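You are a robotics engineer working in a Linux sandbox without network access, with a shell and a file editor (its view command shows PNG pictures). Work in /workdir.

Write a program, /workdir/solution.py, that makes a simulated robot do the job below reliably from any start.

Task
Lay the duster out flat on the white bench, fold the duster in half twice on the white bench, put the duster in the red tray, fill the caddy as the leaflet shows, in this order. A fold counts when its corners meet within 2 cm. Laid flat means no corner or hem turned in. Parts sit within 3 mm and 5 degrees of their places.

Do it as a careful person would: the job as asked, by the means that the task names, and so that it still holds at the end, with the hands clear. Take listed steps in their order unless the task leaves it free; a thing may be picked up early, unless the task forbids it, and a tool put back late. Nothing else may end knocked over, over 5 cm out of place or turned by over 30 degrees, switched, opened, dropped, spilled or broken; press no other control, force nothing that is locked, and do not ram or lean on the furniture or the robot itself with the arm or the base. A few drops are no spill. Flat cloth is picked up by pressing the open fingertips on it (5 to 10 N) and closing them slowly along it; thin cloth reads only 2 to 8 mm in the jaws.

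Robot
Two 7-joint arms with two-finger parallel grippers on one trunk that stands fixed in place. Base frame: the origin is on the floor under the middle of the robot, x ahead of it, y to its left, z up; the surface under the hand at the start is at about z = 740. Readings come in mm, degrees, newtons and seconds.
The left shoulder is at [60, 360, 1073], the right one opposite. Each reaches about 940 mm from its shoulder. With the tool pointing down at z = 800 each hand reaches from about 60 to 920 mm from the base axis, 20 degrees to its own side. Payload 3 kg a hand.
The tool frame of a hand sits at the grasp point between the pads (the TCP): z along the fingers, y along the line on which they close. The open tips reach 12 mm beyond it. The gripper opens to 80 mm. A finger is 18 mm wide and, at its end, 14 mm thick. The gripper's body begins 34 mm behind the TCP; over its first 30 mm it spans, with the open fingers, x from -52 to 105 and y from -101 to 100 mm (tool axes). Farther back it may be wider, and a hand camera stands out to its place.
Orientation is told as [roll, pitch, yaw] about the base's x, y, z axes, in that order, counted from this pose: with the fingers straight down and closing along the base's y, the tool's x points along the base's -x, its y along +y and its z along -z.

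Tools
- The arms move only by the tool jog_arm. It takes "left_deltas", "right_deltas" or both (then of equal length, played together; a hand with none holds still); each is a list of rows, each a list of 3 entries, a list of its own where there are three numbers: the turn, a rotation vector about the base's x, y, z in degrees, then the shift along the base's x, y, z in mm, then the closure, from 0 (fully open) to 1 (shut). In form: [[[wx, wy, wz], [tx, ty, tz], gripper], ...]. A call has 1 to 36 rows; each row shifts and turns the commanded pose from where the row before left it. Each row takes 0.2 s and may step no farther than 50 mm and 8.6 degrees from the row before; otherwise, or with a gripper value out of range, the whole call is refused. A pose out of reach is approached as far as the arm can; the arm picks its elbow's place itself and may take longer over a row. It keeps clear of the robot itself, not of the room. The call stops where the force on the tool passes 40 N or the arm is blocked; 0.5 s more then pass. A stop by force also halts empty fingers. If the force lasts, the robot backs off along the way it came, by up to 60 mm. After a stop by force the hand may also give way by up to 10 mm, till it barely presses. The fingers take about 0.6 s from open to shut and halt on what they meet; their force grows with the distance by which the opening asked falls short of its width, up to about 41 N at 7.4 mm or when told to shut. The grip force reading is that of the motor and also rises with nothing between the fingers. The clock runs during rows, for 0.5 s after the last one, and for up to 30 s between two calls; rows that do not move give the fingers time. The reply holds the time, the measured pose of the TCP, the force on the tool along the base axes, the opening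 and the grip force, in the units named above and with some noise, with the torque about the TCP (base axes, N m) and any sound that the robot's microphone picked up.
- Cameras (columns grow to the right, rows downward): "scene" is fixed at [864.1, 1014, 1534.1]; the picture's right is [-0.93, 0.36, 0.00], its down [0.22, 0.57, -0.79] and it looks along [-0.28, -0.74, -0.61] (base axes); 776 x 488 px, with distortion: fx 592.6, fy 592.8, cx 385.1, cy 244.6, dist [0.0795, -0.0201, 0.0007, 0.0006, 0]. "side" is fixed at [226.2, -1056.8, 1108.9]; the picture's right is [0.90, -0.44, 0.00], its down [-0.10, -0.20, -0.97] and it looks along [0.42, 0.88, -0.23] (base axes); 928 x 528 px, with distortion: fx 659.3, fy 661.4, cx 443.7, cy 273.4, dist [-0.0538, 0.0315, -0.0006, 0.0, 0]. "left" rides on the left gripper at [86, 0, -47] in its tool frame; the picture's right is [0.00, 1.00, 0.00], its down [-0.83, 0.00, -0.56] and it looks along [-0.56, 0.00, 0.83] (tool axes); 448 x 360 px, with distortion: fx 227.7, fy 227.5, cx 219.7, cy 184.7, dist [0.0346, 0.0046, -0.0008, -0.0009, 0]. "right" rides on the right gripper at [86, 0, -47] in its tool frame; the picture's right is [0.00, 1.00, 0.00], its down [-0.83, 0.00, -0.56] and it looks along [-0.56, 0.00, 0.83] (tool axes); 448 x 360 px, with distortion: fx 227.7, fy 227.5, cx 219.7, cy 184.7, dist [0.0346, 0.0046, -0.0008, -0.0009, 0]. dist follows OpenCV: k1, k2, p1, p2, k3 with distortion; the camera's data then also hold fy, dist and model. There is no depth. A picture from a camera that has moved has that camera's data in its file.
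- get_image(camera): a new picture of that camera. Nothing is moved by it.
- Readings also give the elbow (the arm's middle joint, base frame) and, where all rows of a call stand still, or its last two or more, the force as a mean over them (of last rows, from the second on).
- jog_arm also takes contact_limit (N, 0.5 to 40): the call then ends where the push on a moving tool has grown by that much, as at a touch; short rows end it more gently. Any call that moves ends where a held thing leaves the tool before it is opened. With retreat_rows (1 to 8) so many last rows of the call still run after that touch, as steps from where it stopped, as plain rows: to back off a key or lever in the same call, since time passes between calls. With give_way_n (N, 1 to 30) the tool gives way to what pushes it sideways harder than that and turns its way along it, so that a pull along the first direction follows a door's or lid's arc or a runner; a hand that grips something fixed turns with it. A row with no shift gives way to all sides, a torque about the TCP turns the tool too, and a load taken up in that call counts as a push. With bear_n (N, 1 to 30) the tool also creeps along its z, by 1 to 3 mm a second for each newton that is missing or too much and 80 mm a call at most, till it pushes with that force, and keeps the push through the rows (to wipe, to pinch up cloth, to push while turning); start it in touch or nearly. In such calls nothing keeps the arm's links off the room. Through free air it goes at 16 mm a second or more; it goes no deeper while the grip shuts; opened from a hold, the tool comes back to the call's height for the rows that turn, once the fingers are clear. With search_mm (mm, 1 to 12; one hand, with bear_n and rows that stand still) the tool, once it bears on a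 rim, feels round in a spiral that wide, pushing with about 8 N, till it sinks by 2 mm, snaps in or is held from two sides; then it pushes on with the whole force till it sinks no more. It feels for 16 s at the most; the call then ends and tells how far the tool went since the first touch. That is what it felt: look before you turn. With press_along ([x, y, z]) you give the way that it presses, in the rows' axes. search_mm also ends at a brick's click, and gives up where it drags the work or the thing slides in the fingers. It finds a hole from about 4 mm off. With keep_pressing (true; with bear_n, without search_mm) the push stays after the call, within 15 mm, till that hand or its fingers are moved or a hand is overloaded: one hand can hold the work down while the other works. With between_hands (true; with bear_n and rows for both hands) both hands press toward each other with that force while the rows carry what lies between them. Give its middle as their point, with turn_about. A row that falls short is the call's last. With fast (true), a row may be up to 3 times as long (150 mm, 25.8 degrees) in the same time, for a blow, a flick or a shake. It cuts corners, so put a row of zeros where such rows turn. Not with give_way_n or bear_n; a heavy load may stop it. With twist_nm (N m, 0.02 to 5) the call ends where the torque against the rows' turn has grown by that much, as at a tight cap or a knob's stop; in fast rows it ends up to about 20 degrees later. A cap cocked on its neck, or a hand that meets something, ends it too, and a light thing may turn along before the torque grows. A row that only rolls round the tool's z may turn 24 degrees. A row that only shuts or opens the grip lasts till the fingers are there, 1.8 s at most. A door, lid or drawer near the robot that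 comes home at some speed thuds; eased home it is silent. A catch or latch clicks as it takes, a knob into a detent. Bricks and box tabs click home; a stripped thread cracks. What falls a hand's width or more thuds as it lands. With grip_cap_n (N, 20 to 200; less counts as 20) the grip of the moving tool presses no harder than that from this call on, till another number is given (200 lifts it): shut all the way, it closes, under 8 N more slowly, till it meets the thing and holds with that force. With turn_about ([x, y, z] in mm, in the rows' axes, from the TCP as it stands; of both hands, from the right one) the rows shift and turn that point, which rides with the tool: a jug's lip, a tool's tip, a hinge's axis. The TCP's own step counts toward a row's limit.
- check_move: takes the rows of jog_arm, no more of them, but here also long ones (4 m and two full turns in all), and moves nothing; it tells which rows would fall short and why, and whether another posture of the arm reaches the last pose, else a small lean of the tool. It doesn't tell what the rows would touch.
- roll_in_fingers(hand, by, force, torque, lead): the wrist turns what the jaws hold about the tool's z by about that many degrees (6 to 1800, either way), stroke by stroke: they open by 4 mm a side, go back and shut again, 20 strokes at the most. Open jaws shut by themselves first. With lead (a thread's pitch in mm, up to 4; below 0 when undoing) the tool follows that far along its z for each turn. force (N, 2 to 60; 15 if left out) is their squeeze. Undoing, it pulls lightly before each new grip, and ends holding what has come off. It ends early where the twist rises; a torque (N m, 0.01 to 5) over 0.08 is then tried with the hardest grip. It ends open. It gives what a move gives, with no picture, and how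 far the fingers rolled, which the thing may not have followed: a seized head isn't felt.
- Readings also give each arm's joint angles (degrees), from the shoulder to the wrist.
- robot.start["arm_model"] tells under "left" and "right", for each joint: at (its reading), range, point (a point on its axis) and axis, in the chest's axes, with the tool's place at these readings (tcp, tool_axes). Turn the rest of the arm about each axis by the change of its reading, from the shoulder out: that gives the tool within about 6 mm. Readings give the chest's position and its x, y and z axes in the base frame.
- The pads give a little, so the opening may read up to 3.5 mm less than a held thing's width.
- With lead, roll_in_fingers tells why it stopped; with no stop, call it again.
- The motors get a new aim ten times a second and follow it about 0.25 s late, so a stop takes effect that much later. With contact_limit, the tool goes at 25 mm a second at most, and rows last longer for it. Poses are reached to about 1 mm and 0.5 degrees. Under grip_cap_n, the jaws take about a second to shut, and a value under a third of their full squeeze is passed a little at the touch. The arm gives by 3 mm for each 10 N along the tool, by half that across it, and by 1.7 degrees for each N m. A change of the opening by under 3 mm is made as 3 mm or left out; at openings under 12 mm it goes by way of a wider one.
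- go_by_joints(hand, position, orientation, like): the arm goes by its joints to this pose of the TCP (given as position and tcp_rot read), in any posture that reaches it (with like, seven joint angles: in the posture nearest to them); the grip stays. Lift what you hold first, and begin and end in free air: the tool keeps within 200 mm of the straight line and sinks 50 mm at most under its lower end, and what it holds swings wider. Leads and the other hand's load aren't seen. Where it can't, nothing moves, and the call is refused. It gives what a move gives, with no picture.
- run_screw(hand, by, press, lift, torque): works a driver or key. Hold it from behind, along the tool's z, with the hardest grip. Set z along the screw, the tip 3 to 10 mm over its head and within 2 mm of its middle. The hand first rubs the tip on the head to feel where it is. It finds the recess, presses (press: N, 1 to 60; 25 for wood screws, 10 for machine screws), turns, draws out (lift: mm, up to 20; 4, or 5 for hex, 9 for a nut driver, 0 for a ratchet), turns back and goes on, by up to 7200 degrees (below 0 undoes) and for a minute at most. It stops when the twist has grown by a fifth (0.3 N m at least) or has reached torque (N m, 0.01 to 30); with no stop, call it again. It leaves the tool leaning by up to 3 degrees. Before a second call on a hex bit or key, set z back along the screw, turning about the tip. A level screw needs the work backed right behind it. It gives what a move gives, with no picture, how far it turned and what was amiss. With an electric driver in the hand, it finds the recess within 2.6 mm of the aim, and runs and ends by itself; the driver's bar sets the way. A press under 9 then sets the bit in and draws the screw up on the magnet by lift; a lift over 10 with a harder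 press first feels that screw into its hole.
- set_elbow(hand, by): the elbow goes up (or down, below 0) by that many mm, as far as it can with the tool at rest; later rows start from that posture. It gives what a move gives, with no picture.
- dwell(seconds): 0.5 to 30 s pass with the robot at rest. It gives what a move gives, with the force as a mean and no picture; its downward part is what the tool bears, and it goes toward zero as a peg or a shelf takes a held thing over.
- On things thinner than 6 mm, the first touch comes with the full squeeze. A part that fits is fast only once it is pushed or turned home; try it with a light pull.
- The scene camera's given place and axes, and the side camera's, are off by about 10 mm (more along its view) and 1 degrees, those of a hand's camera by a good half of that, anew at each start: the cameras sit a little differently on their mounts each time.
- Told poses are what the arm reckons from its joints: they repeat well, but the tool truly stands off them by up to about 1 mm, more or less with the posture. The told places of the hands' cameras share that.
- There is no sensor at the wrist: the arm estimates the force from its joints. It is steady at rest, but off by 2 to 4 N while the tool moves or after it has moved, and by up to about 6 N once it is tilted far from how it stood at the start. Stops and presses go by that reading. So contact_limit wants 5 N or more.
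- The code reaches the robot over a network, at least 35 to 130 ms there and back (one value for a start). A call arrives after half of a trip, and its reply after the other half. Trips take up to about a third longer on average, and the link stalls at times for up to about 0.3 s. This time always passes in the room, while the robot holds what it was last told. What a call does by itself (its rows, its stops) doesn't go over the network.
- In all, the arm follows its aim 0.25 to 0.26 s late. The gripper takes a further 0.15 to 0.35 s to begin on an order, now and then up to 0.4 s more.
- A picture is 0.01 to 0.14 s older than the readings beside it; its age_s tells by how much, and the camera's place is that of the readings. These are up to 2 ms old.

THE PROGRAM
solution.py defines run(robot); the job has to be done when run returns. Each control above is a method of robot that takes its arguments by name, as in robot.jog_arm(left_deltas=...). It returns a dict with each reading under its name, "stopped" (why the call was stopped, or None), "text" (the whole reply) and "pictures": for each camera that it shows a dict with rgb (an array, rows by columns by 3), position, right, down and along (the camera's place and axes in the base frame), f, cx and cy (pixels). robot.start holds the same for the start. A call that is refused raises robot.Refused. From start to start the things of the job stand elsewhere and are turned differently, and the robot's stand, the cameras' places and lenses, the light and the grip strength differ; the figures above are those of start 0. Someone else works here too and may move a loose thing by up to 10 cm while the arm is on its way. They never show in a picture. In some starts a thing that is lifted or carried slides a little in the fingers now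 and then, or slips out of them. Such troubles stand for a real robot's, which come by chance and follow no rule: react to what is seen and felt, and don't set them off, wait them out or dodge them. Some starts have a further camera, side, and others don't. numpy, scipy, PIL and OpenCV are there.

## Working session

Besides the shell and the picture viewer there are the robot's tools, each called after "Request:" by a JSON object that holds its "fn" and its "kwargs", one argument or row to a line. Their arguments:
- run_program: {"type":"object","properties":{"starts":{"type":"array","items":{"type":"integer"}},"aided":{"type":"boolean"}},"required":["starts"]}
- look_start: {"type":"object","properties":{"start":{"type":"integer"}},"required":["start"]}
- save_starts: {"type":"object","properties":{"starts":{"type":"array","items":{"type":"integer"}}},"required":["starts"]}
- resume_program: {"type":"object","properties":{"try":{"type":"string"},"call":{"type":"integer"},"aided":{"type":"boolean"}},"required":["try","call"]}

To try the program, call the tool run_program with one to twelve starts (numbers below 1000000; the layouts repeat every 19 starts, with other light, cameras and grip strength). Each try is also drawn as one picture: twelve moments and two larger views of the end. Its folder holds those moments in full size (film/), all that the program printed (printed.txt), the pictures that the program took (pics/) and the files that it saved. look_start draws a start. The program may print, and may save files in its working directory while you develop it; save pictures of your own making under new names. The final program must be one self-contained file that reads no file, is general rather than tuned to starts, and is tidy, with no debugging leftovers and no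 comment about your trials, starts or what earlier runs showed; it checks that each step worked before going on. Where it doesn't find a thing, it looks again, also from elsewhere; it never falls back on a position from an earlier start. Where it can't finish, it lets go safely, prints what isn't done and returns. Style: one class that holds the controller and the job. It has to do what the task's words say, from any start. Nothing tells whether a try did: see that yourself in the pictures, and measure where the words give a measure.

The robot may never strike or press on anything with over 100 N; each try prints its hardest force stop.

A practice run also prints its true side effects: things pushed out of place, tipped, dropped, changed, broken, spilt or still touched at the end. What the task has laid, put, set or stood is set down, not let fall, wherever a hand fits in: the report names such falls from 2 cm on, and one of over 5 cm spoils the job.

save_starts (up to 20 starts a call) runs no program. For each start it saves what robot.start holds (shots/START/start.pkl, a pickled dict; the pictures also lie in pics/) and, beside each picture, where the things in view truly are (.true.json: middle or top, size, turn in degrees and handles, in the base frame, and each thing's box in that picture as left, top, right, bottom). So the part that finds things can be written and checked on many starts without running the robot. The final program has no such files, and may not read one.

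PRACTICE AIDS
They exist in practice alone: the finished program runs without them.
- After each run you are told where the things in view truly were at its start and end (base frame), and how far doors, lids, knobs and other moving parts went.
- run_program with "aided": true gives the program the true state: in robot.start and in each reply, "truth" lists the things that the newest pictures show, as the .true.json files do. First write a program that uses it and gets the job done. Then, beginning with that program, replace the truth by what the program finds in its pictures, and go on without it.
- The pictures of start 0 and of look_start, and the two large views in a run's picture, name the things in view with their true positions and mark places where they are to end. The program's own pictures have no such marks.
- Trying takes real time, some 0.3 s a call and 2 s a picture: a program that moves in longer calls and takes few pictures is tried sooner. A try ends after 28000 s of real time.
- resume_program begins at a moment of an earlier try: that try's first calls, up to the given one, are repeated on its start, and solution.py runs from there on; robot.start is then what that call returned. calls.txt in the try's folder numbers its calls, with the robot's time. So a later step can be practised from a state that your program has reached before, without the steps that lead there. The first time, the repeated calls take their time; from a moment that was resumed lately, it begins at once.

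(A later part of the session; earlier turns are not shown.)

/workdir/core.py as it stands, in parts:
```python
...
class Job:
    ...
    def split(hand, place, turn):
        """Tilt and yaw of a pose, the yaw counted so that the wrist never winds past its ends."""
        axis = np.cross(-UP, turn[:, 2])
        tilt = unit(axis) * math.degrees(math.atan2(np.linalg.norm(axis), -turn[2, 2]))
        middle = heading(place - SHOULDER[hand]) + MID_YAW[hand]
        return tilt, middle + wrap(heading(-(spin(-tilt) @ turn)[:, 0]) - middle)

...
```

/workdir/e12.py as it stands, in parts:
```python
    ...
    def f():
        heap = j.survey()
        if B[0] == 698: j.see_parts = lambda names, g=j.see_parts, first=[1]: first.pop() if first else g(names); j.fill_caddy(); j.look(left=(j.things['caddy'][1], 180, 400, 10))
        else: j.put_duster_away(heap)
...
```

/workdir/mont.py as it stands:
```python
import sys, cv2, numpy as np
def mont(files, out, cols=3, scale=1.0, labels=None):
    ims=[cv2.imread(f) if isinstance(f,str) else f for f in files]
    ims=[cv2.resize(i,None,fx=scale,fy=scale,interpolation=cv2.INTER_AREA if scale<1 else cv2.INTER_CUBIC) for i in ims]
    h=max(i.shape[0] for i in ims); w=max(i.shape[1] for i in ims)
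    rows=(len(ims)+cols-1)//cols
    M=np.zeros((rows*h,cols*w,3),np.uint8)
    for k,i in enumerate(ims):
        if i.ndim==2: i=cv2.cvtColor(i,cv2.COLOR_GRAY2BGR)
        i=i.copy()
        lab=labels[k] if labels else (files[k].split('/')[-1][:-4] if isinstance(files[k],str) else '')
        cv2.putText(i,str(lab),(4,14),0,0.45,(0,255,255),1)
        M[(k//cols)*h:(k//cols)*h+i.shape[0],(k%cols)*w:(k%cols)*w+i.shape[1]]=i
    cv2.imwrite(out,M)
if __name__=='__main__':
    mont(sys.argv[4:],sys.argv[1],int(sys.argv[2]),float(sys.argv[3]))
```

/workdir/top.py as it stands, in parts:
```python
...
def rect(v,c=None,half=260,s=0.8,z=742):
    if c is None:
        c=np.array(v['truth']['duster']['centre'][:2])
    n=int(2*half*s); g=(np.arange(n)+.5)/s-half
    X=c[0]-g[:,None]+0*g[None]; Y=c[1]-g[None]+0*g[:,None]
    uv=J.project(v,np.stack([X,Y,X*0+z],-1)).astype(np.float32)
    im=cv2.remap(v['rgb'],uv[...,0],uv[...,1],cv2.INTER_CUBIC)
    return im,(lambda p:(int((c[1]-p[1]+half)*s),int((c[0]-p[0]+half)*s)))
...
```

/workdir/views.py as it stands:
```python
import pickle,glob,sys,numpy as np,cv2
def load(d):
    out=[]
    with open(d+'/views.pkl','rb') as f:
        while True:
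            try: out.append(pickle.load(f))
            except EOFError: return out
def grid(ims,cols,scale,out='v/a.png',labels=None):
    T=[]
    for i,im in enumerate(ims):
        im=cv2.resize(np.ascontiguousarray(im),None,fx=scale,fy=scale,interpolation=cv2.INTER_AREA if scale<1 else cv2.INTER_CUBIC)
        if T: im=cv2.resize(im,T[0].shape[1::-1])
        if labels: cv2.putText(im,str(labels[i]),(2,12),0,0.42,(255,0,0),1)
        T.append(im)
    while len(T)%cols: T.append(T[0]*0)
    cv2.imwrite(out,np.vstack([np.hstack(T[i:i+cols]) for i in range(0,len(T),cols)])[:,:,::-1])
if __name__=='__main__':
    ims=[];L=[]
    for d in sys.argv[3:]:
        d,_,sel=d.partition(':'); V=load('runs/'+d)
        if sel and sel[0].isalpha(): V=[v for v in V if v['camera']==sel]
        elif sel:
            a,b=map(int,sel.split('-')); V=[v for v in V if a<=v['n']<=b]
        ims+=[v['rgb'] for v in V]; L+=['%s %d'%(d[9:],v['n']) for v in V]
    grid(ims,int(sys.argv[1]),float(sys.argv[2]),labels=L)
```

```bash
cd /workdir; for s in 2 5 8 9 10 17; do echo "== $s"; grep -v -e joints -e press -e 'part ' -e hunt -e see_tray -e TRUE -e pinched -e unwound runs/015_start$s/log.txt | sed 's/stopped in row//; s/the force on the tool//' | cut -c1-170 | tail -n +4; done
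```

```text
== 2
[ 19  21.4|  70] zone [ 520. -263.    0.] parking [ 856. -495.    0.]
[ 33  51.1| 120] SHORT {'left': ([420.0, 231.0, 1080.0], [420.0, 230.0, 1080.0]), 'right': ([711.0, -171.0, 1121.0], [705.0, -112.0, 1132.0])} ['row 8 (row 8: the arm is 
[ 34  51.1| 122] spread 0.22 stale 0 draws 0
[ 35  51.1| 123] draw_out [ 731. -137.    0.]
[ 41  61.4| 162] SHORT {'right': ([706.0, -131.0, 768.0], [709.0, -131.0, 774.0])} []
[ 48  78.0| 226] spread 0.24 stale 0 draws 1
[ 49  78.0| 227] draw_out [ 491. -298.    0.]
[ 62 104.4| 355] spread 0.33 stale 0 draws 2
[ 63 104.4| 355] DO ends 359 [([686.0, -486.0], 28, 0), ([387.0, -317.0], 28, 0)] lean 10 sweep 45.0
[ 71 126.2| 443] SHORT {'left': ([412.0, -331.0, 768.0], [413.0, -333.0, 776.0]), 'right': ([661.0, -472.0, 772.0], [662.0, -472.0, 776.0])} []
[ 73 132.7| 476] STOP  12 (left hand):  changed by as much as was asked; the  [ 460. -452. 1109.] [-0.1, 3.8, -1.4]
[ 73 132.7| 476] stretched 377
[ 79 145.7| 523] spread 0.46 stale 0 draws 0
[ 80 145.7| 526] DO ends 427 [([637.0, -506.0], 28, 0), ([603.0, -96.0], 28, 0)] lean 10 sweep 8.0
[ 90 171.7| 616] stretched 399
[ 98 191.5| 680] spread 0.43 stale 1 draws 0
[ 99 191.5| 681] DO edge 231 [([649.0, -102.0], 25, 8), ([508.0, -260.0], 16, 34)] lean 20 sweep 45.0
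[104 199.9| 699] STOP  4 (left hand):  passed its limit at 40 N (the readings [ 649. -134.  755.] [-2.1, 0.7, 3.8]
[109 209.4| 750] STOP  4 (left hand):  changed by as much as was asked; the c [ 460. -357. 1110.] [0.3, 5.7, -1.7]
[109 209.4| 750] stretched 188
[117 228.5| 816] spread 0.38 stale 2 draws 0
[118 228.5| 817] draw_out [ 475. -433.    0.]
[131 256.3| 910] spread 0.25 stale 0 draws 1
[132 256.3| 911] draw_out [ 401. -229.    0.]
[136 263.2| 922] STOP  3 (right hand):  passed its limit at 40 N (the reading [ 401. -229.  754.] [0.4, 1.9, -0.6]
[138 265.8| 935] STOP  1 (right hand):  passed its limit at 40 N (the reading [ 414. -251.  754.] [-0.6, 2.6, 2.5]
[145 282.7|1004] spread 0.29 stale 0 draws 2
[146 282.7|1005] DO ends 417 [([646.0, -529.0], 28, 0), ([467.0, -170.0], 28, 0)] lean 10 sweep 8.0
[153 297.2|1050] STOP  4 (right hand):  passed its limit at 40 N (the reading [ 634. -504.  753.] [-0.4, 1.6, -0.3]
[156 304.2|1086] stretched 399
[164 323.0|1153] spread 0.45 stale 0 draws 0
[165 323.0|1154] DO edge 258 [([643.0, -81.0], 25, 8), ([480.0, -258.0], 16, 34)] lean 20 sweep 45.0
[173 336.3|1199] STOP  1 (right hand): the held thing left the tool; the commanded pose is now the [ 535. -286.  774.] [-0.6, 1.5, -3.3]
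[174 337.2|1203] END TimeUp()
== 5
[ 19  22.2|  71] zone [ 595. -229.    0.] parking [ 950. -494.    0.]
[ 42  65.0| 143] SHORT {'left': ([420.0, 230.0, 1080.0], [420.0, 230.0, 1080.0]), 'right': ([686.0, -111.0, 1126.0], [680.0, -75.0, 1132.0])} ['row 10 (row 10: the arm is
[ 43  65.0| 146] spread 0.20 stale 0 draws 0
[ 44  65.0| 146] draw_out [ 590. -157.    0.]
[ 57  93.2| 244] spread 0.26 stale 0 draws 1
[ 58  93.2| 244] draw_out [ 578. -206.    0.]
[ 71 119.6| 358] spread 0.33 stale 0 draws 2
[ 72 119.6| 358] DO ends 366 [([712.0, -471.0], 28, 0), ([590.0, -143.0], 28, 0)] lean 10 sweep 8.0
[ 82 142.7| 462] STOP  11 (left hand):  changed by as much as was asked; the  [ 535. -416. 1110.] [1.8, 1.2, 0.6]
[ 82 142.7| 462] stretched 376
[ 88 156.9| 518] spread 0.45 stale 0 draws 0
[ 89 156.9| 519] DO edge 294 [([517.0, -277.0], 16, 34), ([711.0, -473.0], 25, 8)] lean 20 sweep 8.0
[ 97 173.6| 574] SHORT {'left': ([570.0, -247.0, 768.0], [572.0, -249.0, 776.0]), 'right': ([717.0, -433.0, 771.0], [717.0, -434.0, 774.0])} []
[ 99 178.2| 598] STOP  6 (left hand):  changed by as much as was asked; the c [ 535. -362. 1110.] [0.1, 0.4, 0.0]
[ 99 178.2| 598] stretched 265
[105 192.0| 646] spread 0.44 stale 1 draws 0
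[106 192.0| 647] DO ends 432 [([762.0, -327.0], 28, 0), ([478.0, -23.0], 28, 0)] lean 10 sweep 8.0
[111 203.4| 679] STOP  4 (left hand):  passed its limit at 40 N (the readings [498. -40. 754.] [-1.1, -1.8, 0.5]
[116 218.0| 746] stretched 399
[124 238.2| 813] spread 0.38 stale 2 draws 0
[125 238.2| 813] draw_out [ 675. -492.    0.]
[138 266.7| 907] spread 0.29 stale 0 draws 1
[139 266.7| 907] draw_out [ 515. -149.    0.]
[154 298.2| 998] spread 0.27 stale 0 draws 2
[155 298.2| 999] DO ends 413 [([718.0, -464.0], 28, 0), ([520.0, -114.0], 28, 0)] lean 10 sweep 8.0
[163 315.8|1063] SHORT {'left': ([534.0, -139.0, 772.0], [534.0, -141.0, 777.0]), 'right': ([703.0, -440.0, 770.0], [704.0, -440.0, 774.0])} []
[165 321.1|1091] STOP  6 (left hand):  changed by as much as was asked; the c [ 536. -426. 1109.] [0.5, 3.6, 1.9]
[165 321.1|1091] stretched 394
[171 335.7|1150] spread 0.43 stale 0 draws 0
[172 335.7|1151] DO edge 330 [([515.0, -231.0], 16, 34), ([753.0, -437.0], 25, 8)] lean 20 sweep 8.0
[179 349.9|1191] STOP  3 (right hand):  passed its limit at 40 N (the reading [ 744. -411.  754.] [0.4, -2.3, 1.5]
[181 354.6|1215] END TimeUp()
== 8
[ 19  23.3|  76] zone [ 595. -220.    0.] parking [ 950. -393.    0.]
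[ 35  54.9| 136] SHORT {'left': ([420.0, 230.0, 1080.0], [420.0, 230.0, 1080.0]), 'right': ([742.0, -165.0, 1099.0], [739.0, 35.0, 1132.0])} ['row 6 (row 6: the arm is st
[ 36  54.9| 138] spread 0.21 stale 0 draws 0
[ 37  54.9| 139] draw_out [637. -44.   0.]
[ 43  65.7| 181] SHORT {'right': ([661.0, -42.0, 769.0], [664.0, -42.0, 776.0])} []
[ 50  82.2| 253] spread 0.28 stale 0 draws 1
[ 51  82.2| 253] draw_out [ 465. -195.    0.]
[ 64 109.0| 379] spread 0.23 stale 0 draws 2
[ 65 109.0| 380] DO ends 334 [([721.0, -449.0], 28, 0), ([552.0, -178.0], 28, 0)] lean 10 sweep 45.0
[ 73 131.6| 486] SHORT {'left': ([567.0, -202.0, 771.0], [568.0, -202.0, 774.0]), 'right': ([706.0, -425.0, 770.0], [708.0, -425.0, 776.0])} []
[ 75 138.6| 528] STOP  14 (left hand):  changed by as much as was asked; the  [ 537. -417. 1109.] [0.5, 3.2, -0.5]
[ 75 138.6| 528] stretched 393
[ 80 151.8| 582] SHORT {'left': ([739.0, -64.0, 1061.0], [740.0, -64.0, 1080.0])} ['row 4 (row 4: joint 3 at its end (1 is at the shoulder); short by 20.0 mm and 0.0 degr
[ 83 160.8| 597] spread 0.43 stale 0 draws 0
[ 84 160.8| 598] DO edge 217 [([529.0, -292.0], 16, 34), ([687.0, -417.0], 16, 34)] lean 20 sweep 45.0
[ 92 176.5| 647] SHORT {'left': ([577.0, -255.0, 770.0], [577.0, -258.0, 777.0]), 'right': ([712.0, -361.0, 773.0], [713.0, -363.0, 778.0])} []
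[ 94 180.7| 666] STOP  4 (right hand):  changed by as much as was asked; the  [ 535. -314. 1110.] [0.5, 0.0, 0.3]
[ 94 180.7| 666] stretched 187
[100 194.6| 717] spread 0.47 stale 0 draws 0
[101 194.6| 718] DO ends 368 [([705.0, -357.0], 28, 0), ([512.0, -61.0], 28, 0)] lean 10 sweep 45.0
[109 211.7| 774] SHORT {'left': ([526.0, -85.0, 770.0], [527.0, -86.0, 776.0]), 'right': ([688.0, -334.0, 770.0], [691.0, -333.0, 776.0])} []
[111 216.9| 805] STOP  11 (right hand):  changed by as much as was asked; the [ 535. -409. 1110.] [-0.2, 5.0, 0.1]
[111 216.9| 805] stretched 379
[117 230.9| 870] spread 0.33 stale 1 draws 0
[118 230.9| 871] draw_out [ 716. -450.    0.]
[124 240.4| 900] SHORT {'right': ([705.0, -427.0, 770.0], [708.0, -429.0, 776.0])} []
[131 262.3| 981] spread 0.26 stale 0 draws 1
[132 262.3| 982] draw_out [ 521. -217.    0.]
[144 278.4|1033] spread 0.26 stale 0 draws 2
[145 278.4|1034] draw_out [ 727. -438.    0.]
[158 305.3|1137] spread 0.35 stale 0 draws 3
[159 305.3|1137] DO ends 403 [([735.0, -433.0], 28, 0), ([498.0, -126.0], 28, 0)] lean 10 sweep 45.0
[166 325.5|1210] END TimeUp()
== 9
[ 19  22.2|  76] zone [ 493. -253.    0.] parking [ 802. -494.    0.]
[ 34  49.2| 140] spread 0.26 stale 0 draws 0
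[ 35  49.2| 141] draw_out [ 505. -222.    0.]
[ 48  76.2| 259] spread 0.24 stale 0 draws 1
[ 49  76.2| 259] draw_out [ 420. -233.    0.]
[ 53  83.0| 277] STOP  3 (right hand):  passed its limit at 40 N (the reading [ 421. -232.  754.] [0.0, -0.7, 4.1]
[ 54  84.2| 284] STOP  4 (right hand):  passed its limit at 40 N (the reading [ 423. -241.  754.] [1.3, -0.4, 3.5]
[ 62 102.5| 372] spread 0.27 stale 0 draws 2
[ 63 102.5| 373] DO ends 384 [([606.0, -493.0], 28, 0), ([346.0, -224.0], 28, 0)] lean 10 sweep 8.0
[ 68 113.4| 403] STOP  4 (left hand): the held thing left the tool; the commanded pose is now the  [ 368. -247.  757.] [0.7, 1.9, 1.5]
[ 73 124.7| 474] STOP  9 (right hand):  changed by as much as was asked; the  [ 434. -448. 1110.] [1.1, 1.2, 2.5]
[ 73 124.7| 474] stretched 389
[ 81 141.7| 534] spread 0.56 stale 0 draws 0
[ 82 141.7| 535] DO hem 49 [([566.0, -42.0], 13, 2.0), ([383.0, -322.0], 13, 2.0)] lean 10 sweep 45.0
[ 96 163.3| 593] spread 0.57 stale 1 draws 0
[ 97 163.3| 594] DO hem 40 [([576.0, -41.0], 13, 8.0), ([383.0, -305.0], 13, 8.0)] lean 10 sweep 8.0
[112 193.2| 686] sheet [[326, -97], [334, -435], [670, -409], [647, -90]] [338. 337. 320. 321.] stray 13.0 cut 8.7
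[112 193.2| 686] spread 0.97 stale 0 draws 0
[113 193.2| 687] DO hem 79 [([328.0, -99.0], 13, 8.0), ([336.0, -433.0], 13, 8.0)] lean 10 sweep 45.0
[120 205.9| 721] STOP  5 (right hand):  passed its limit at 40 N (the reading [ 361. -421.  755.] [-0.1, -1.8, 8.2]
[130 227.5| 789] sheet [[355, -70], [347, -407], [646, -415], [656, -86]] [337. 299. 330. 301.] stray 4.8 cut 7.3
[130 227.5| 789] spread 0.90 stale 0 draws 0
[131 227.5| 790] DO hem 49 [([658.0, -86.0], 13, 8.0), ([357.0, -72.0], 13, 8.0)] lean 10 sweep 45.0
[148 268.2| 907] sheet [[321, -379], [655, -390], [661, -94], [343, -81]] [334. 296. 318. 299.] stray 11.5 cut 16.0
[148 268.2| 907] spread 0.87 stale 0 draws 0
[149 268.2| 909] NOREACH left hand would fall short: row 4 (row 4: the arm would meet the other arm; short by 35.0 mm and 5.0 degrees; another posture of the arm reaches 
[150 268.2| 910] DO ends 450 [([334.0, -379.0], 28, 0), ([662.0, -94.0], 28, 0)] lean 10 sweep 45.0
[157 292.6| 987] STOP  5 (right hand):  passed its limit at 40 N (the reading [ 354. -361.  755.] [0.0, -0.2, 1.9]
[160 299.4|1020] STOP  3 (right hand):  changed by as much as was asked; the  [ 434. -453. 1110.] [1.0, 3.3, 1.8]
[160 299.4|1020] stretched 400
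[166 312.7|1077] spread 0.46 stale 1 draws 0
[167 312.7|1078] DO edge 304 [([616.0, -66.0], 25, 8), ([416.0, -271.0], 16, 34)] lean 10 sweep 45.0
[172 320.9|1096] STOP  3 (left hand):  passed its limit at 40 N (the readings [607. -92. 754.] [-0.8, -0.3, 1.2]
[181 333.4|1147] spread 0.43 stale 2 draws 0
[182 333.4|1148] draw_out [ 596. -514.    0.]
[189 347.5|1202] END TimeUp()
== 10
[ 19  22.7|  78] zone [ 594. -254.    0.] parking [ 950. -493.    0.]
[ 44  69.9| 169] SHORT {'left': ([420.0, 230.0, 1080.0], [420.0, 230.0, 1080.0]), 'right': ([696.0, -152.0, 1128.0], [694.0, -131.0, 1132.0])} ['row 9 (row 9: the arm is 
[ 45  69.9| 172] spread 0.27 stale 0 draws 0
[ 46  69.9| 173] draw_out [ 651. -233.    0.]
[ 59  98.3| 282] spread 0.32 stale 0 draws 1
[ 60  98.3| 283] draw_out [ 545. -288.    0.]
[ 73 125.3| 415] spread 0.28 stale 0 draws 2
[ 74 125.3| 416] DO ends 295 [([739.0, -486.0], 28, 0), ([549.0, -281.0], 28, 0)] lean 20 sweep 45.0
[ 82 142.8| 500] SHORT {'left': ([567.0, -302.0, 769.0], [569.0, -302.0, 777.0]), 'right': ([719.0, -465.0, 769.0], [721.0, -465.0, 775.0])} []
[ 84 150.0| 536] STOP  14 (left hand): the held thing left the tool; the commanded pose is now the [ 535. -434. 1109.] [0.8, -1.1, -0.9]
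[ 84 150.0| 536] stretched 359
[ 85 157.4| 576] set_down right
[ 94 184.4| 685] spread 0.25 stale 1 draws 0
[ 95 184.4| 685] draw_out [ 718. -486.    0.]
[108 217.4| 805] spread 0.24 stale 0 draws 1
[109 217.4| 806] draw_out [ 519. -281.    0.]
[122 248.7| 912] spread 0.30 stale 0 draws 2
[123 248.7| 912] draw_out [ 536. -336.    0.]
[138 285.8|1021] spread 0.38 stale 0 draws 3
[139 285.8|1022] DO ends 387 [([707.0, -495.0], 28, 0), ([516.0, -172.0], 28, 0)] lean 10 sweep 45.0
[149 313.8|1127] stretched 400
[154 327.6|1180] SHORT {'left': ([733.0, -99.0, 1012.0], [734.0, -100.0, 1080.0])} ['row 3 (row 3: the arm is stretched; short by 23.0 mm and 0.0 degrees)']
[157 336.8|1197] spread 0.64 stale 0 draws 0
[158 336.8|1198] DO hem 41 [([705.0, -66.0], 13, 8.0), ([496.0, -313.0], 13, 8.0)] lean 20 sweep 8.0
[160 342.1|1204] END TimeUp()
== 17
[ 19  21.2|  75] zone [ 493. -301.    0.] parking [ 802. -494.    0.]
[ 34  47.4| 128] spread 0.27 stale 0 draws 0
[ 35  47.4| 128] draw_out [ 481. -136.    0.]
[ 48  74.8| 243] spread 0.32 stale 0 draws 1
[ 49  74.8| 244] draw_out [ 339. -297.    0.]
[ 62 102.3| 344] spread 0.36 stale 0 draws 2
[ 63 102.3| 345] DO ends 381 [([627.0, -559.0], 28, 0), ([470.0, -230.0], 28, 0)] lean 10 sweep 45.0
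[ 71 118.0| 410] SHORT {'left': ([481.0, -254.0, 770.0], [482.0, -256.0, 777.0]), 'right': ([615.0, -534.0, 770.0], [618.0, -534.0, 776.0])} []
[ 73 122.5| 443] STOP  7 (left hand):  changed by as much as was asked; the c [ 433. -477. 1110.] [-1.4, 2.1, 0.7]
[ 73 122.5| 443] stretched 352
[ 79 135.9| 507] spread 0.65 stale 0 draws 0
[ 80 135.9| 507] DO edge 328 [([359.0, -331.0], 16, 2.0), ([620.0, -506.0], 25, 8)] lean 10 sweep 45.0
[ 88 150.9| 547] SHORT {'left': ([388.0, -317.0, 770.0], [388.0, -319.0, 776.0]), 'right': ([619.0, -464.0, 770.0], [620.0, -466.0, 775.0])} []
[ 90 155.6| 568] STOP  3 (left hand):  changed by as much as was asked; the c [ 433. -448. 1110.] [-0.7, 1.5, 0.9]
[ 90 155.6| 568] stretched 294
[ 96 168.5| 612] sheet [[347, -97], [336, -427], [667, -440], [673, -109]] [329. 331. 331. 327.] stray 7.9 cut 9.9
[ 96 168.5| 612] spread 0.98 stale 0 draws 0
[ 97 168.5| 613] DO hem 82 [([348.0, -99.0], 13, 8.0), ([341.0, -428.0], 13, 8.0)] lean 10 sweep 45.0
[104 180.7| 644] STOP  6 (right hand):  passed its limit at 40 N (the reading [ 372. -417.  755.] [-0.8, 0.4, 3.3]
[112 196.6| 702] sheet [[341, -468], [672, -460], [677, -137], [346, -131]] [331. 323. 331. 337.] stray 9.8 cut 14.3
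[112 196.6| 702] spread 0.98 stale 0 draws 0
[113 196.6| 703] DO edge 295 [([341.0, -467.0], 16, 8.0), ([345.0, -147.0], 16, 8.0)] lean 10 sweep 8.0
[120 208.0| 733] STOP  1 (right hand):  passed its limit at 40 N (the reading [ 349. -452.  754.] [-1.1, -0.3, 4.1]
[129 223.7| 765] sheet [[670, -126], [354, -131], [338, -464], [672, -460]] [316. 333. 334. 334.] stray 10.9 cut 14.0
[129 223.7| 765] spread 0.97 stale 0 draws 0
[130 223.7| 766] DO hem 74 [([358.0, -134.0], 13, 2.0), ([338.0, -461.0], 13, 2.0)] lean 10 sweep 8.0
[137 235.9| 798] STOP  6 (right hand):  passed its limit at 40 N (the reading [ 361. -448.  756.] [-1.0, 0.8, -1.2]
[144 244.7| 819] sheet [[662, -118], [347, -129], [335, -461], [668, -456]] [315. 332. 332. 338.] stray 12.6 cut 16.4
[144 244.7| 819] spread 0.97 stale 0 draws 0
[145 244.7| 820] DO edge 277 [([337.0, -457.0], 16, 2.0), ([345.0, -155.0], 16, 2.0)] lean 10 sweep 8.0
[152 256.8| 853] STOP  5 (right hand):  passed its limit at 40 N (the reading [ 357. -441.  755.] [-2.0, -1.4, 8.8]
[159 265.3| 875] sheet [[664, -119], [347, -127], [329, -454], [665, -456]] [317. 328. 336. 337.] stray 10.5 cut 13.9
[159 265.3| 875] spread 0.97 stale 0 draws 0
[160 265.3| 875] DO hem 59 [([356.0, -128.0], 13, 8.0), ([329.0, -451.0], 13, 8.0)] lean 10 sweep 45.0
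[167 277.9| 906] STOP  7 (right hand):  passed its limit at 40 N (the reading [ 363. -441.  756.] [-0.2, -0.3, 1.2]
[175 293.8| 964] sheet [[339, -456], [673, -463], [678, -136], [349, -118]] [334. 326. 330. 338.] stray 14.5 cut 20.3
[175 293.8| 964] spread 0.99 stale 0 draws 0
[176 293.8| 965] DO hem 83 [([350.0, -120.0], 13, 2.0), ([342.0, -457.0], 13, 2.0)] lean 10 sweep 45.0
[183 305.7| 993] STOP  5 (right hand):  passed its limit at 40 N (the reading [ 359. -443.  756.] [-0.5, -0.1, 0.4]
[190 316.2|1019] sheet [[334, -450], [673, -465], [675, -133], [359, -122]] [339. 333. 316. 329.] stray 14.9 cut 20.6
[190 316.2|1019] spread 0.97 stale 0 draws 0
[191 316.2|1019] DO hem 47 [([349.0, -129.0], 13, 2.0), ([338.0, -450.0], 13, 2.0)] lean 10 sweep 8.0
[199 329.4|1059] SHORT {'left': ([376.0, -142.0, 769.0], [376.0, -144.0, 776.0]), 'right': ([366.0, -439.0, 772.0], [366.0, -439.0, 776.0])} []
[206 345.0|1117] sheet [[317, -148], [334, -484], [668, -462], [648, -134]] [336. 334. 329. 331.] stray 7.1 cut 10.2
[206 345.0|1117] spread 1.00 stale 0 draws 0
[207 345.0|1117] DO hem 79 [([319.0, -150.0], 13, 2.0), ([337.0, -484.0], 13, 2.0)] lean 10 sweep 45.0
[214 357.5|1149] STOP  7 (right hand):  passed its limit at 40 N (the reading [ 362. -469.  754.] [0.6, 0.1, 0.9]
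[218 368.3|1200] END TimeUp()
```

```bash
cd /workdir; python3 top.py 10 0.42 015_start0:49-400 015_start2:45-400 015_start5:30-400 015_start8:30-400 015_start9:45-400 015_start10:30-400 015_start17:45-400
```

```text
Traceback (most recent call last):
  File "/workdir/top.py", line 23, in <module>
    im,f=rect(v,s=float(sys.argv[2]),half=230)
         ~~~~^^^^^^^^^^^^^^^^^^^^^^^^^^^^^^^^^
  File "/workdir/top.py", line 11, in rect
    uv=J.project(v,np.stack([X,Y,X*0+z],-1)).astype(np.float32)
       ~~~~~~~~~^^^^^^^^^^^^^^^^^^^^^^^^^^^^
  File "<string>", line 346, in project
  File "<string>", line 342, in lens
KeyError: 'right'
```

View /workdir/v/a.png

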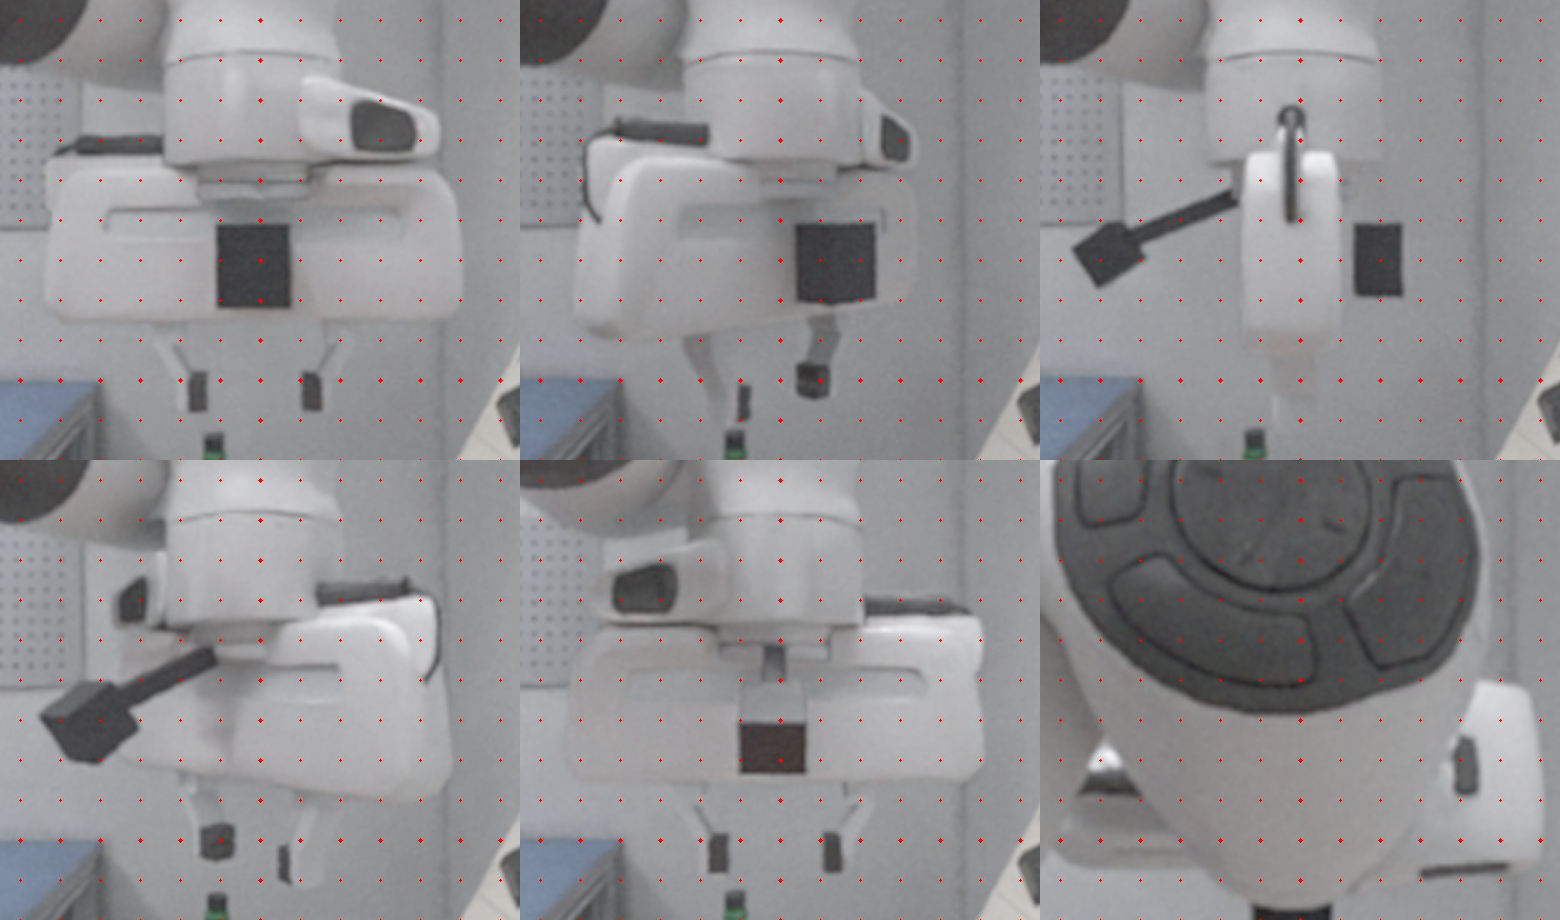

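```bash
cd /workdir; sed -i "s/uv=J.project(v,np.stack(\[X,Y,X\*0+z\],-1))/uv=J.project(v,np.stack([X,Y,X*0+z],-1),v.get('mount',np.zeros(6)))/" top.py; python3 top.py 11 0.38 015_start0:49-400 015_start2:33-400 015_start5:42-400 015_start8:35-400 015_start9:33-400 015_start10:44-400 015_start17:33-400
```

```text
(no output)
```

View /workdir/v/a.png

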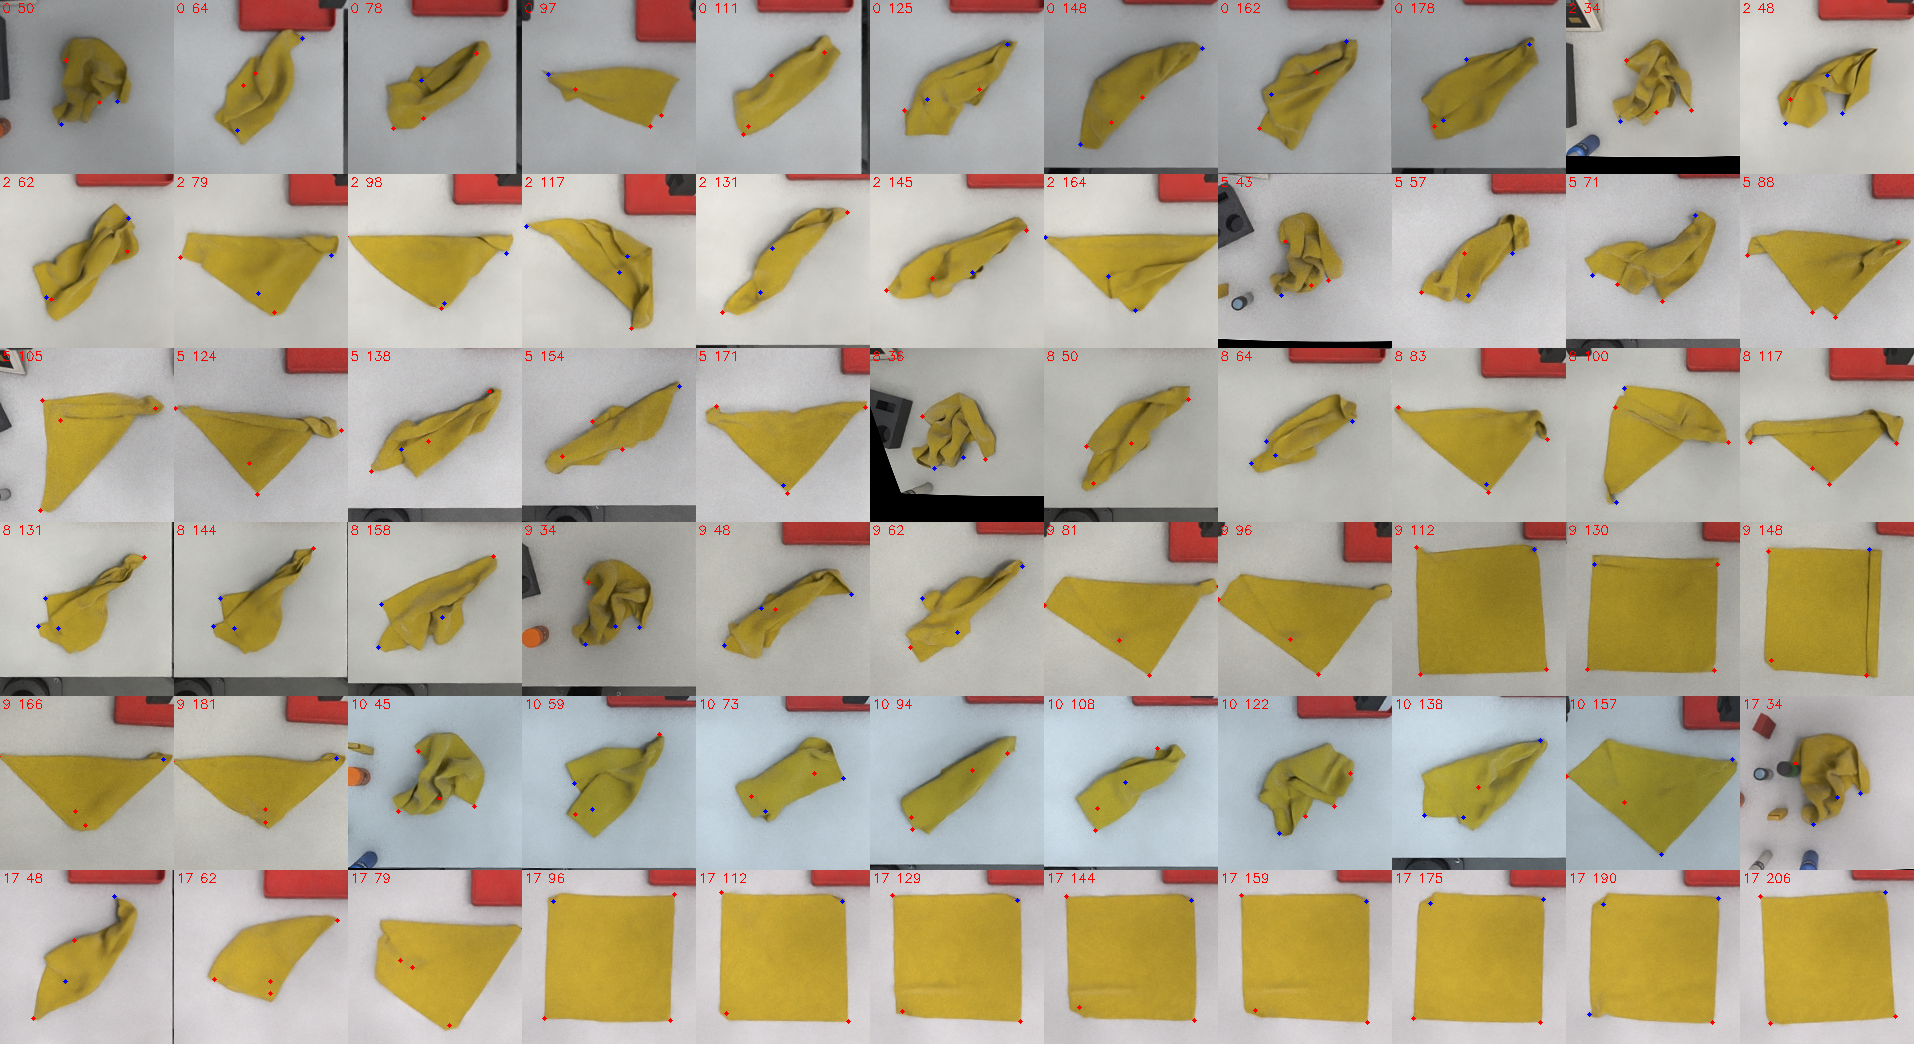

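```bash
cd /workdir; cat > hooks.py <<'E'
import sys,numpy as np,cv2
from top import *
ims=[];L=[]
for d in sys.argv[2:]:
    d,_,sel=d.partition(':'); a,b=map(int,sel.split('-'))
    for v in load('runs/'+d):
        if not(a<=v['n']<=b) or 'duster' not in v['truth']: continue
        C=np.array(v['truth']['duster']['own_corners'],float); m=C.mean(0)
        for k in np.lexsort((-C[:,1],-(C[:,0]>m[0]).astype(int))):
            p=C[k]; im,f=rect(v,c=p[:2]+(m-p)[:2]*0.05,half=40,s=1.5); im=im.copy()
            cv2.circle(im,f(p),2,(255,0,0),-1); ims.append(im); L.append('%d c%d z%.0f'%(v['n'],k,p[2]))
grid(ims,int(sys.argv[1]),1.0,labels=L)
E
python3 hooks.py 12 015_start17:96-300 015_start9:112-148; grep -e press -e pinched -e STOP runs/015_start17/log.txt | tail -32 | cut -c1-140; sed -n '100,106p' runs/015_start17/calls.txt | cut -c1-600
```

```text
[ 90 155.6| 568] STOP stopped in row 3 (left hand): the force on the tool changed by as much as was asked; the c [ 433. -448. 1110.] [-0.7, 
[101 175.9| 626] press left bias 1.9 [ 356.1 -111.7  755.2] [-2.0, 1.5, 10.5]
[103 179.0| 638] press right bias -0.1 [ 350.9 -416.3  754.9] [-2.2, 0.9, 18.9]
[104 180.7| 644] STOP stopped in row 6 (right hand): the force on the tool passed its limit at 40 N (the reading [ 372. -417.  755.] [-0.8, 
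[105 181.5| 647] pinched {'left': 2.6, 'right': 2.6}
[117 204.3| 716] press left bias 0.0 [ 353.4 -162.5  754. ] [-1.2, -2.3, 8.7]
[119 207.4| 728] press right bias 0.3 [ 349.2 -451.2  755.3] [-0.8, 1.1, 1.8]
[120 208.0| 733] STOP stopped in row 1 (right hand): the force on the tool passed its limit at 40 N (the reading [ 349. -452.  754.] [-1.1, 
[121 209.6| 739] pinched {'left': 2.9, 'right': 0.0}
[134 231.2| 777] press left bias 1.3 [ 359.4 -147.1  755.3] [-2.1, 0.7, 7.9]
[136 234.3| 791] press right bias -0.1 [ 341.  -447.3  754.6] [-2.9, 1.4, 19.9]
[137 235.9| 798] STOP stopped in row 6 (right hand): the force on the tool passed its limit at 40 N (the reading [ 361. -448.  756.] [-1.0, 
[138 236.7| 801] pinched {'left': 3.1, 'right': 0.5}
[149 252.2| 834] press left bias 0.8 [ 347.1 -172.2  755.2] [-2.2, -0.2, 10.2]
[151 255.3| 847] press right bias -0.1 [ 338.9 -440.1  755.2] [-1.9, 0.3, 2.3]
[152 256.8| 853] STOP stopped in row 5 (right hand): the force on the tool passed its limit at 40 N (the reading [ 357. -441.  755.] [-2.0, 
[153 257.6| 856] pinched {'left': 2.9, 'right': 0.0}
[164 272.9| 886] press left bias 2.8 [ 363.4 -143.5  755. ] [-2.1, -1.0, 10.8]
[166 276.0| 899] press right bias 0.3 [ 339.3 -438.8  755.3] [-0.6, -0.1, 2.4]
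[167 277.9| 906] STOP stopped in row 7 (right hand): the force on the tool passed its limit at 40 N (the reading [ 363. -441.  756.] [-0.2, 
[168 278.7| 909] pinched {'left': 2.9, 'right': 2.9}
[180 301.3| 976] press left bias 0.6 [ 352.6 -132.7  755.1] [-1.4, 2.2, 8.4]
[182 304.4| 987] press right bias 1.5 [ 344.7 -442.5  754.9] [-0.8, 0.5, 5.9]
[183 305.7| 993] STOP stopped in row 5 (right hand): the force on the tool passed its limit at 40 N (the reading [ 359. -443.  756.] [-0.5, 
[184 306.6| 999] pinched {'left': 2.6, 'right': 0.7}
[195 323.6|1035] press left bias 2.0 [ 351.3 -141.8  755.2] [-1.3, 1.7, 11.2]
[197 326.7|1047] press right bias -0.1 [ 341.5 -437.3  755. ] [-2.6, 2.5, 16.0]
[199 329.4|1059] pinched {'left': 2.6, 'right': 2.6}
[211 352.6|1130] press left bias 0.3 [ 322.5 -162.5  755.4] [-2.6, 1.3, 8.0]
[213 355.6|1141] press right bias -0.3 [ 337.7 -471.   754.1] [-3.8, 6.0, 27.2]
[214 357.5|1149] STOP stopped in row 7 (right hand): the force on the tool passed its limit at 40 N (the reading [ 362. -469.  754.] [0.6, 0
[215 358.3|1153] pinched {'left': 2.6, 'right': 1.9}
100 174.8 s jog_arm
101 175.9 s jog_arm
102 177.9 s jog_arm
103 179.0 s jog_arm
104 180.7 s jog_arm
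105 181.5 s jog_arm
106 183.8 s jog_arm
```

View /workdir/v/a.png

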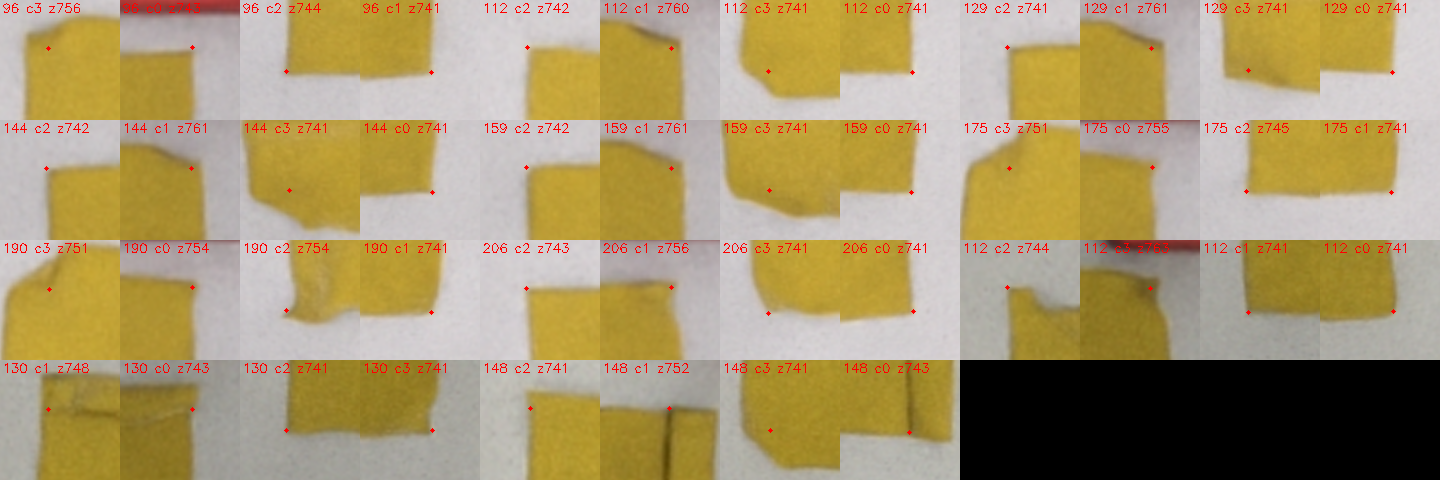

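```bash
cd /workdir; python3 - <<'E'
from views import load
V=load('runs/015_start17')
for v in V:
    if v['n'] in (96,206): print(v['truth']['duster'])
print(list(V[-1]['truth']))
E
grep -c '40 N' runs/012_*/log.txt runs/010_*/log.txt | tr '\n' ' '; ls runs/015_start17 runs/015_start17/film | head -30; python3 mont.py v/a.png 2 0.8 shots/17/pics/000_scene.png shots/9/pics/000_scene.png
```

```text
{'name': 'duster', 'centre': [508.0, -268.0, 741.0], 'corners': [[348.0, -97.0, 744.0], [343.0, -429.0, 741.0], [674.0, -439.0, 743.0], [663.0, -110.0, 750.0]], 'top_z': 756.0, 'own_corners': [[674.0, -439.0, 743.0], [343.0, -429.0, 741.0], [348.0, -97.0, 744.0], [655.0, -122.0, 756.0]], 'lies_open': 0.98}
{'name': 'duster', 'centre': [494.0, -307.0, 741.0], 'corners': [[319.0, -157.0, 741.0], [338.0, -485.0, 741.0], [664.0, -460.0, 756.0], [653.0, -132.0, 743.0]], 'top_z': 756.0, 'own_corners': [[338.0, -485.0, 741.0], [664.0, -460.0, 756.0], [653.0, -132.0, 743.0], [319.0, -157.0, 741.0]], 'lies_open': 1.0}
['duster', 'white bench_top', 'red tray_top', 'cleaning caddy', 'alcohol bottle', 'swab tube', 'contact cleaner can', 'inspection loupe', 'abrasive block', 'grease pot', 'terminal brush', 'red tray', 'leaflet']
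runs/012_start0/log.txt:0 runs/012_start1/log.txt:0 runs/012_start10/log.txt:0 runs/012_start11/log.txt:0 runs/012_start2/log.txt:0 runs/012_start3/log.txt:0 runs/012_start4/log.txt:0 runs/012_start5/log.txt:1 runs/012_start6/log.txt:1 runs/012_start7/log.txt:0 runs/012_start8/log.txt:0 runs/012_start9/log.txt:4 runs/010_start0/log.txt:0 runs/010_start1/log.txt:1 runs/010_start10/log.txt:0 runs/010_start12/log.txt:0 runs/010_start15/log.txt:1 runs/010_start17/log.txt:1 runs/010_start18/log.txt:0 runs/010_start2/log.txt:1 runs/010_start3/log.txt:0 runs/010_start4/log.txt:0 runs/010_start8/log.txt:0 runs/010_start9/log.txt:4 runs/015_start17:
calls.txt
film
film.png
log.txt
pics
printed.txt
solution.py
views.pkl

runs/015_start17/film:
00_0s.png
01_18s.png
02_44s.png
03_69s.png
04_96s.png
05_114s.png
06_143s.png
07_174s.png
08_220s.png
09_260s.png
10_322s.png
11_368s.png
```

View /workdir/v/a.png

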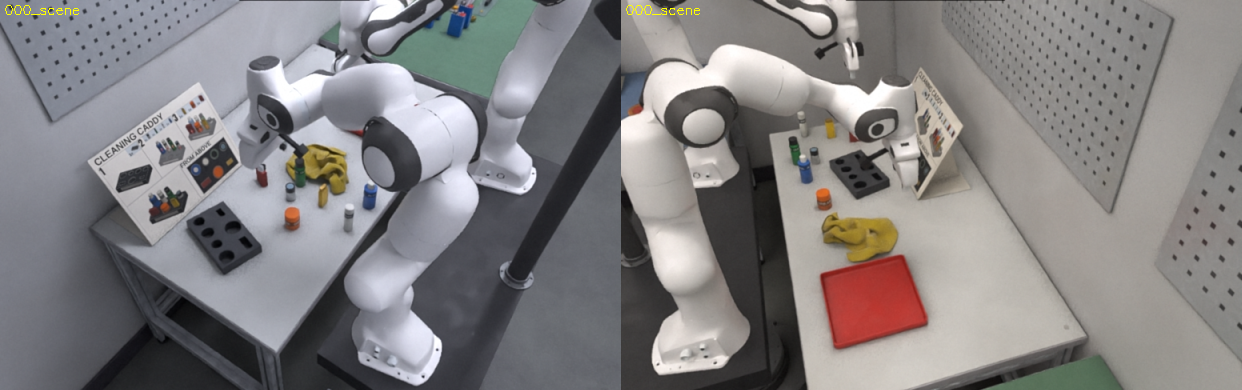

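```bash
cd /workdir; for s in 2 16; do grep -e hunt -e 'caddy \[' -e SURVEY runs/015_start$s/log.txt | head -8| cut -c1-200; done; grep -h -e 'hunt' runs/015_start*/log.txt | awk '{print $(NF-5),$NF}' | head -40 | tr '\n' ';'; python3 views.py 4 0.8 015_start2:0-10 015_start16:0-10
```

```text
[  4   3.2|  11] hunt left [726. 158.   0.] 0.69
[  4   3.2|  11] hunt right [ 498. -384.   90.] 0.74
[ 19  21.4|  66] caddy [721.9 156.3   2. ] [0.71 0.38 0.62 0.81 0.51 0.73] [-4.5 14.2  5.4  2.5  0.3  1.1]
[ 19  21.4|  70] SURVEY edges 3 -2 {'caddy': [94.9, 6.3], 'tray': [2.8, -0.6], 'block': [1.3, 2.2], 'loupe': [0.3, 2.9], 'brush': [-2.5, 2.2], 'tube': [-4.2, 3.4], 'bottle': [-4.8, 2.9], 'can': [-3.7,
[  4   3.3|  10] hunt left [298. 515.  90.] 0.5
[  4   3.3|  10] hunt right [ 546. -327.   90.] 0.77
[ 19  21.4|  68] caddy [282.5 514.4  89.1] [0.95  nan 1.   0.67 0.78 0.85] [  1.5  30.8 -11.9   2.9  -0.2   0.6]
[ 19  21.4|  72] SURVEY edges 0 2 {'caddy': [-301.5, 298.4], 'tray': [0.2, 2.7], 'block': [7.1, 9.7], 'bottle': [9.0, 6.1], 'brush': [1.6, -4.2], 'loupe': [8.8, 1.4], 'can': [5.4, 3.2], 'tube': [7.2, 
[ 37  50.5| 128] hunt left [586. 222.  77.] 0.58
[ 43  63.3| 154] caddy [585.  217.1  81.5] [0.99 0.84 0.71 1.   0.69 0.99] [ 1.5  6.7 -3.2  0.6 -0.5 -0.4]
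[ 59  90.8| 211] hunt left [586. 222.  79.] 0.64
[ 65 103.6| 235] caddy [584.8 216.8  81.4] [0.99 0.84 0.7  1.   0.74 1.  ] [ 2.6  7.4 -4.   0.6 -0.7 -0.3]
hunt 0.71;right 0.78;hunt 0.72;right 0.74;hunt 0.69;right 0.74;hunt 0.69;right 0.81;hunt 0.65;right 0.76;hunt 0.5;right 0.77;hunt 0.58;hunt 0.64;hunt 0.62;hunt 0.54;hunt 0.62;hunt 0.54;hunt 0.54;hunt 0.59;hunt 0.51;hunt 0.46;hunt 0.48;hunt 0.68;right 0.81;hunt 0.69;right 0.74;hunt 0.71;right 0.7;hunt 0.7;right 0.79;hunt 0.67;right 0.78;hunt 0.64;right 0.79;
```

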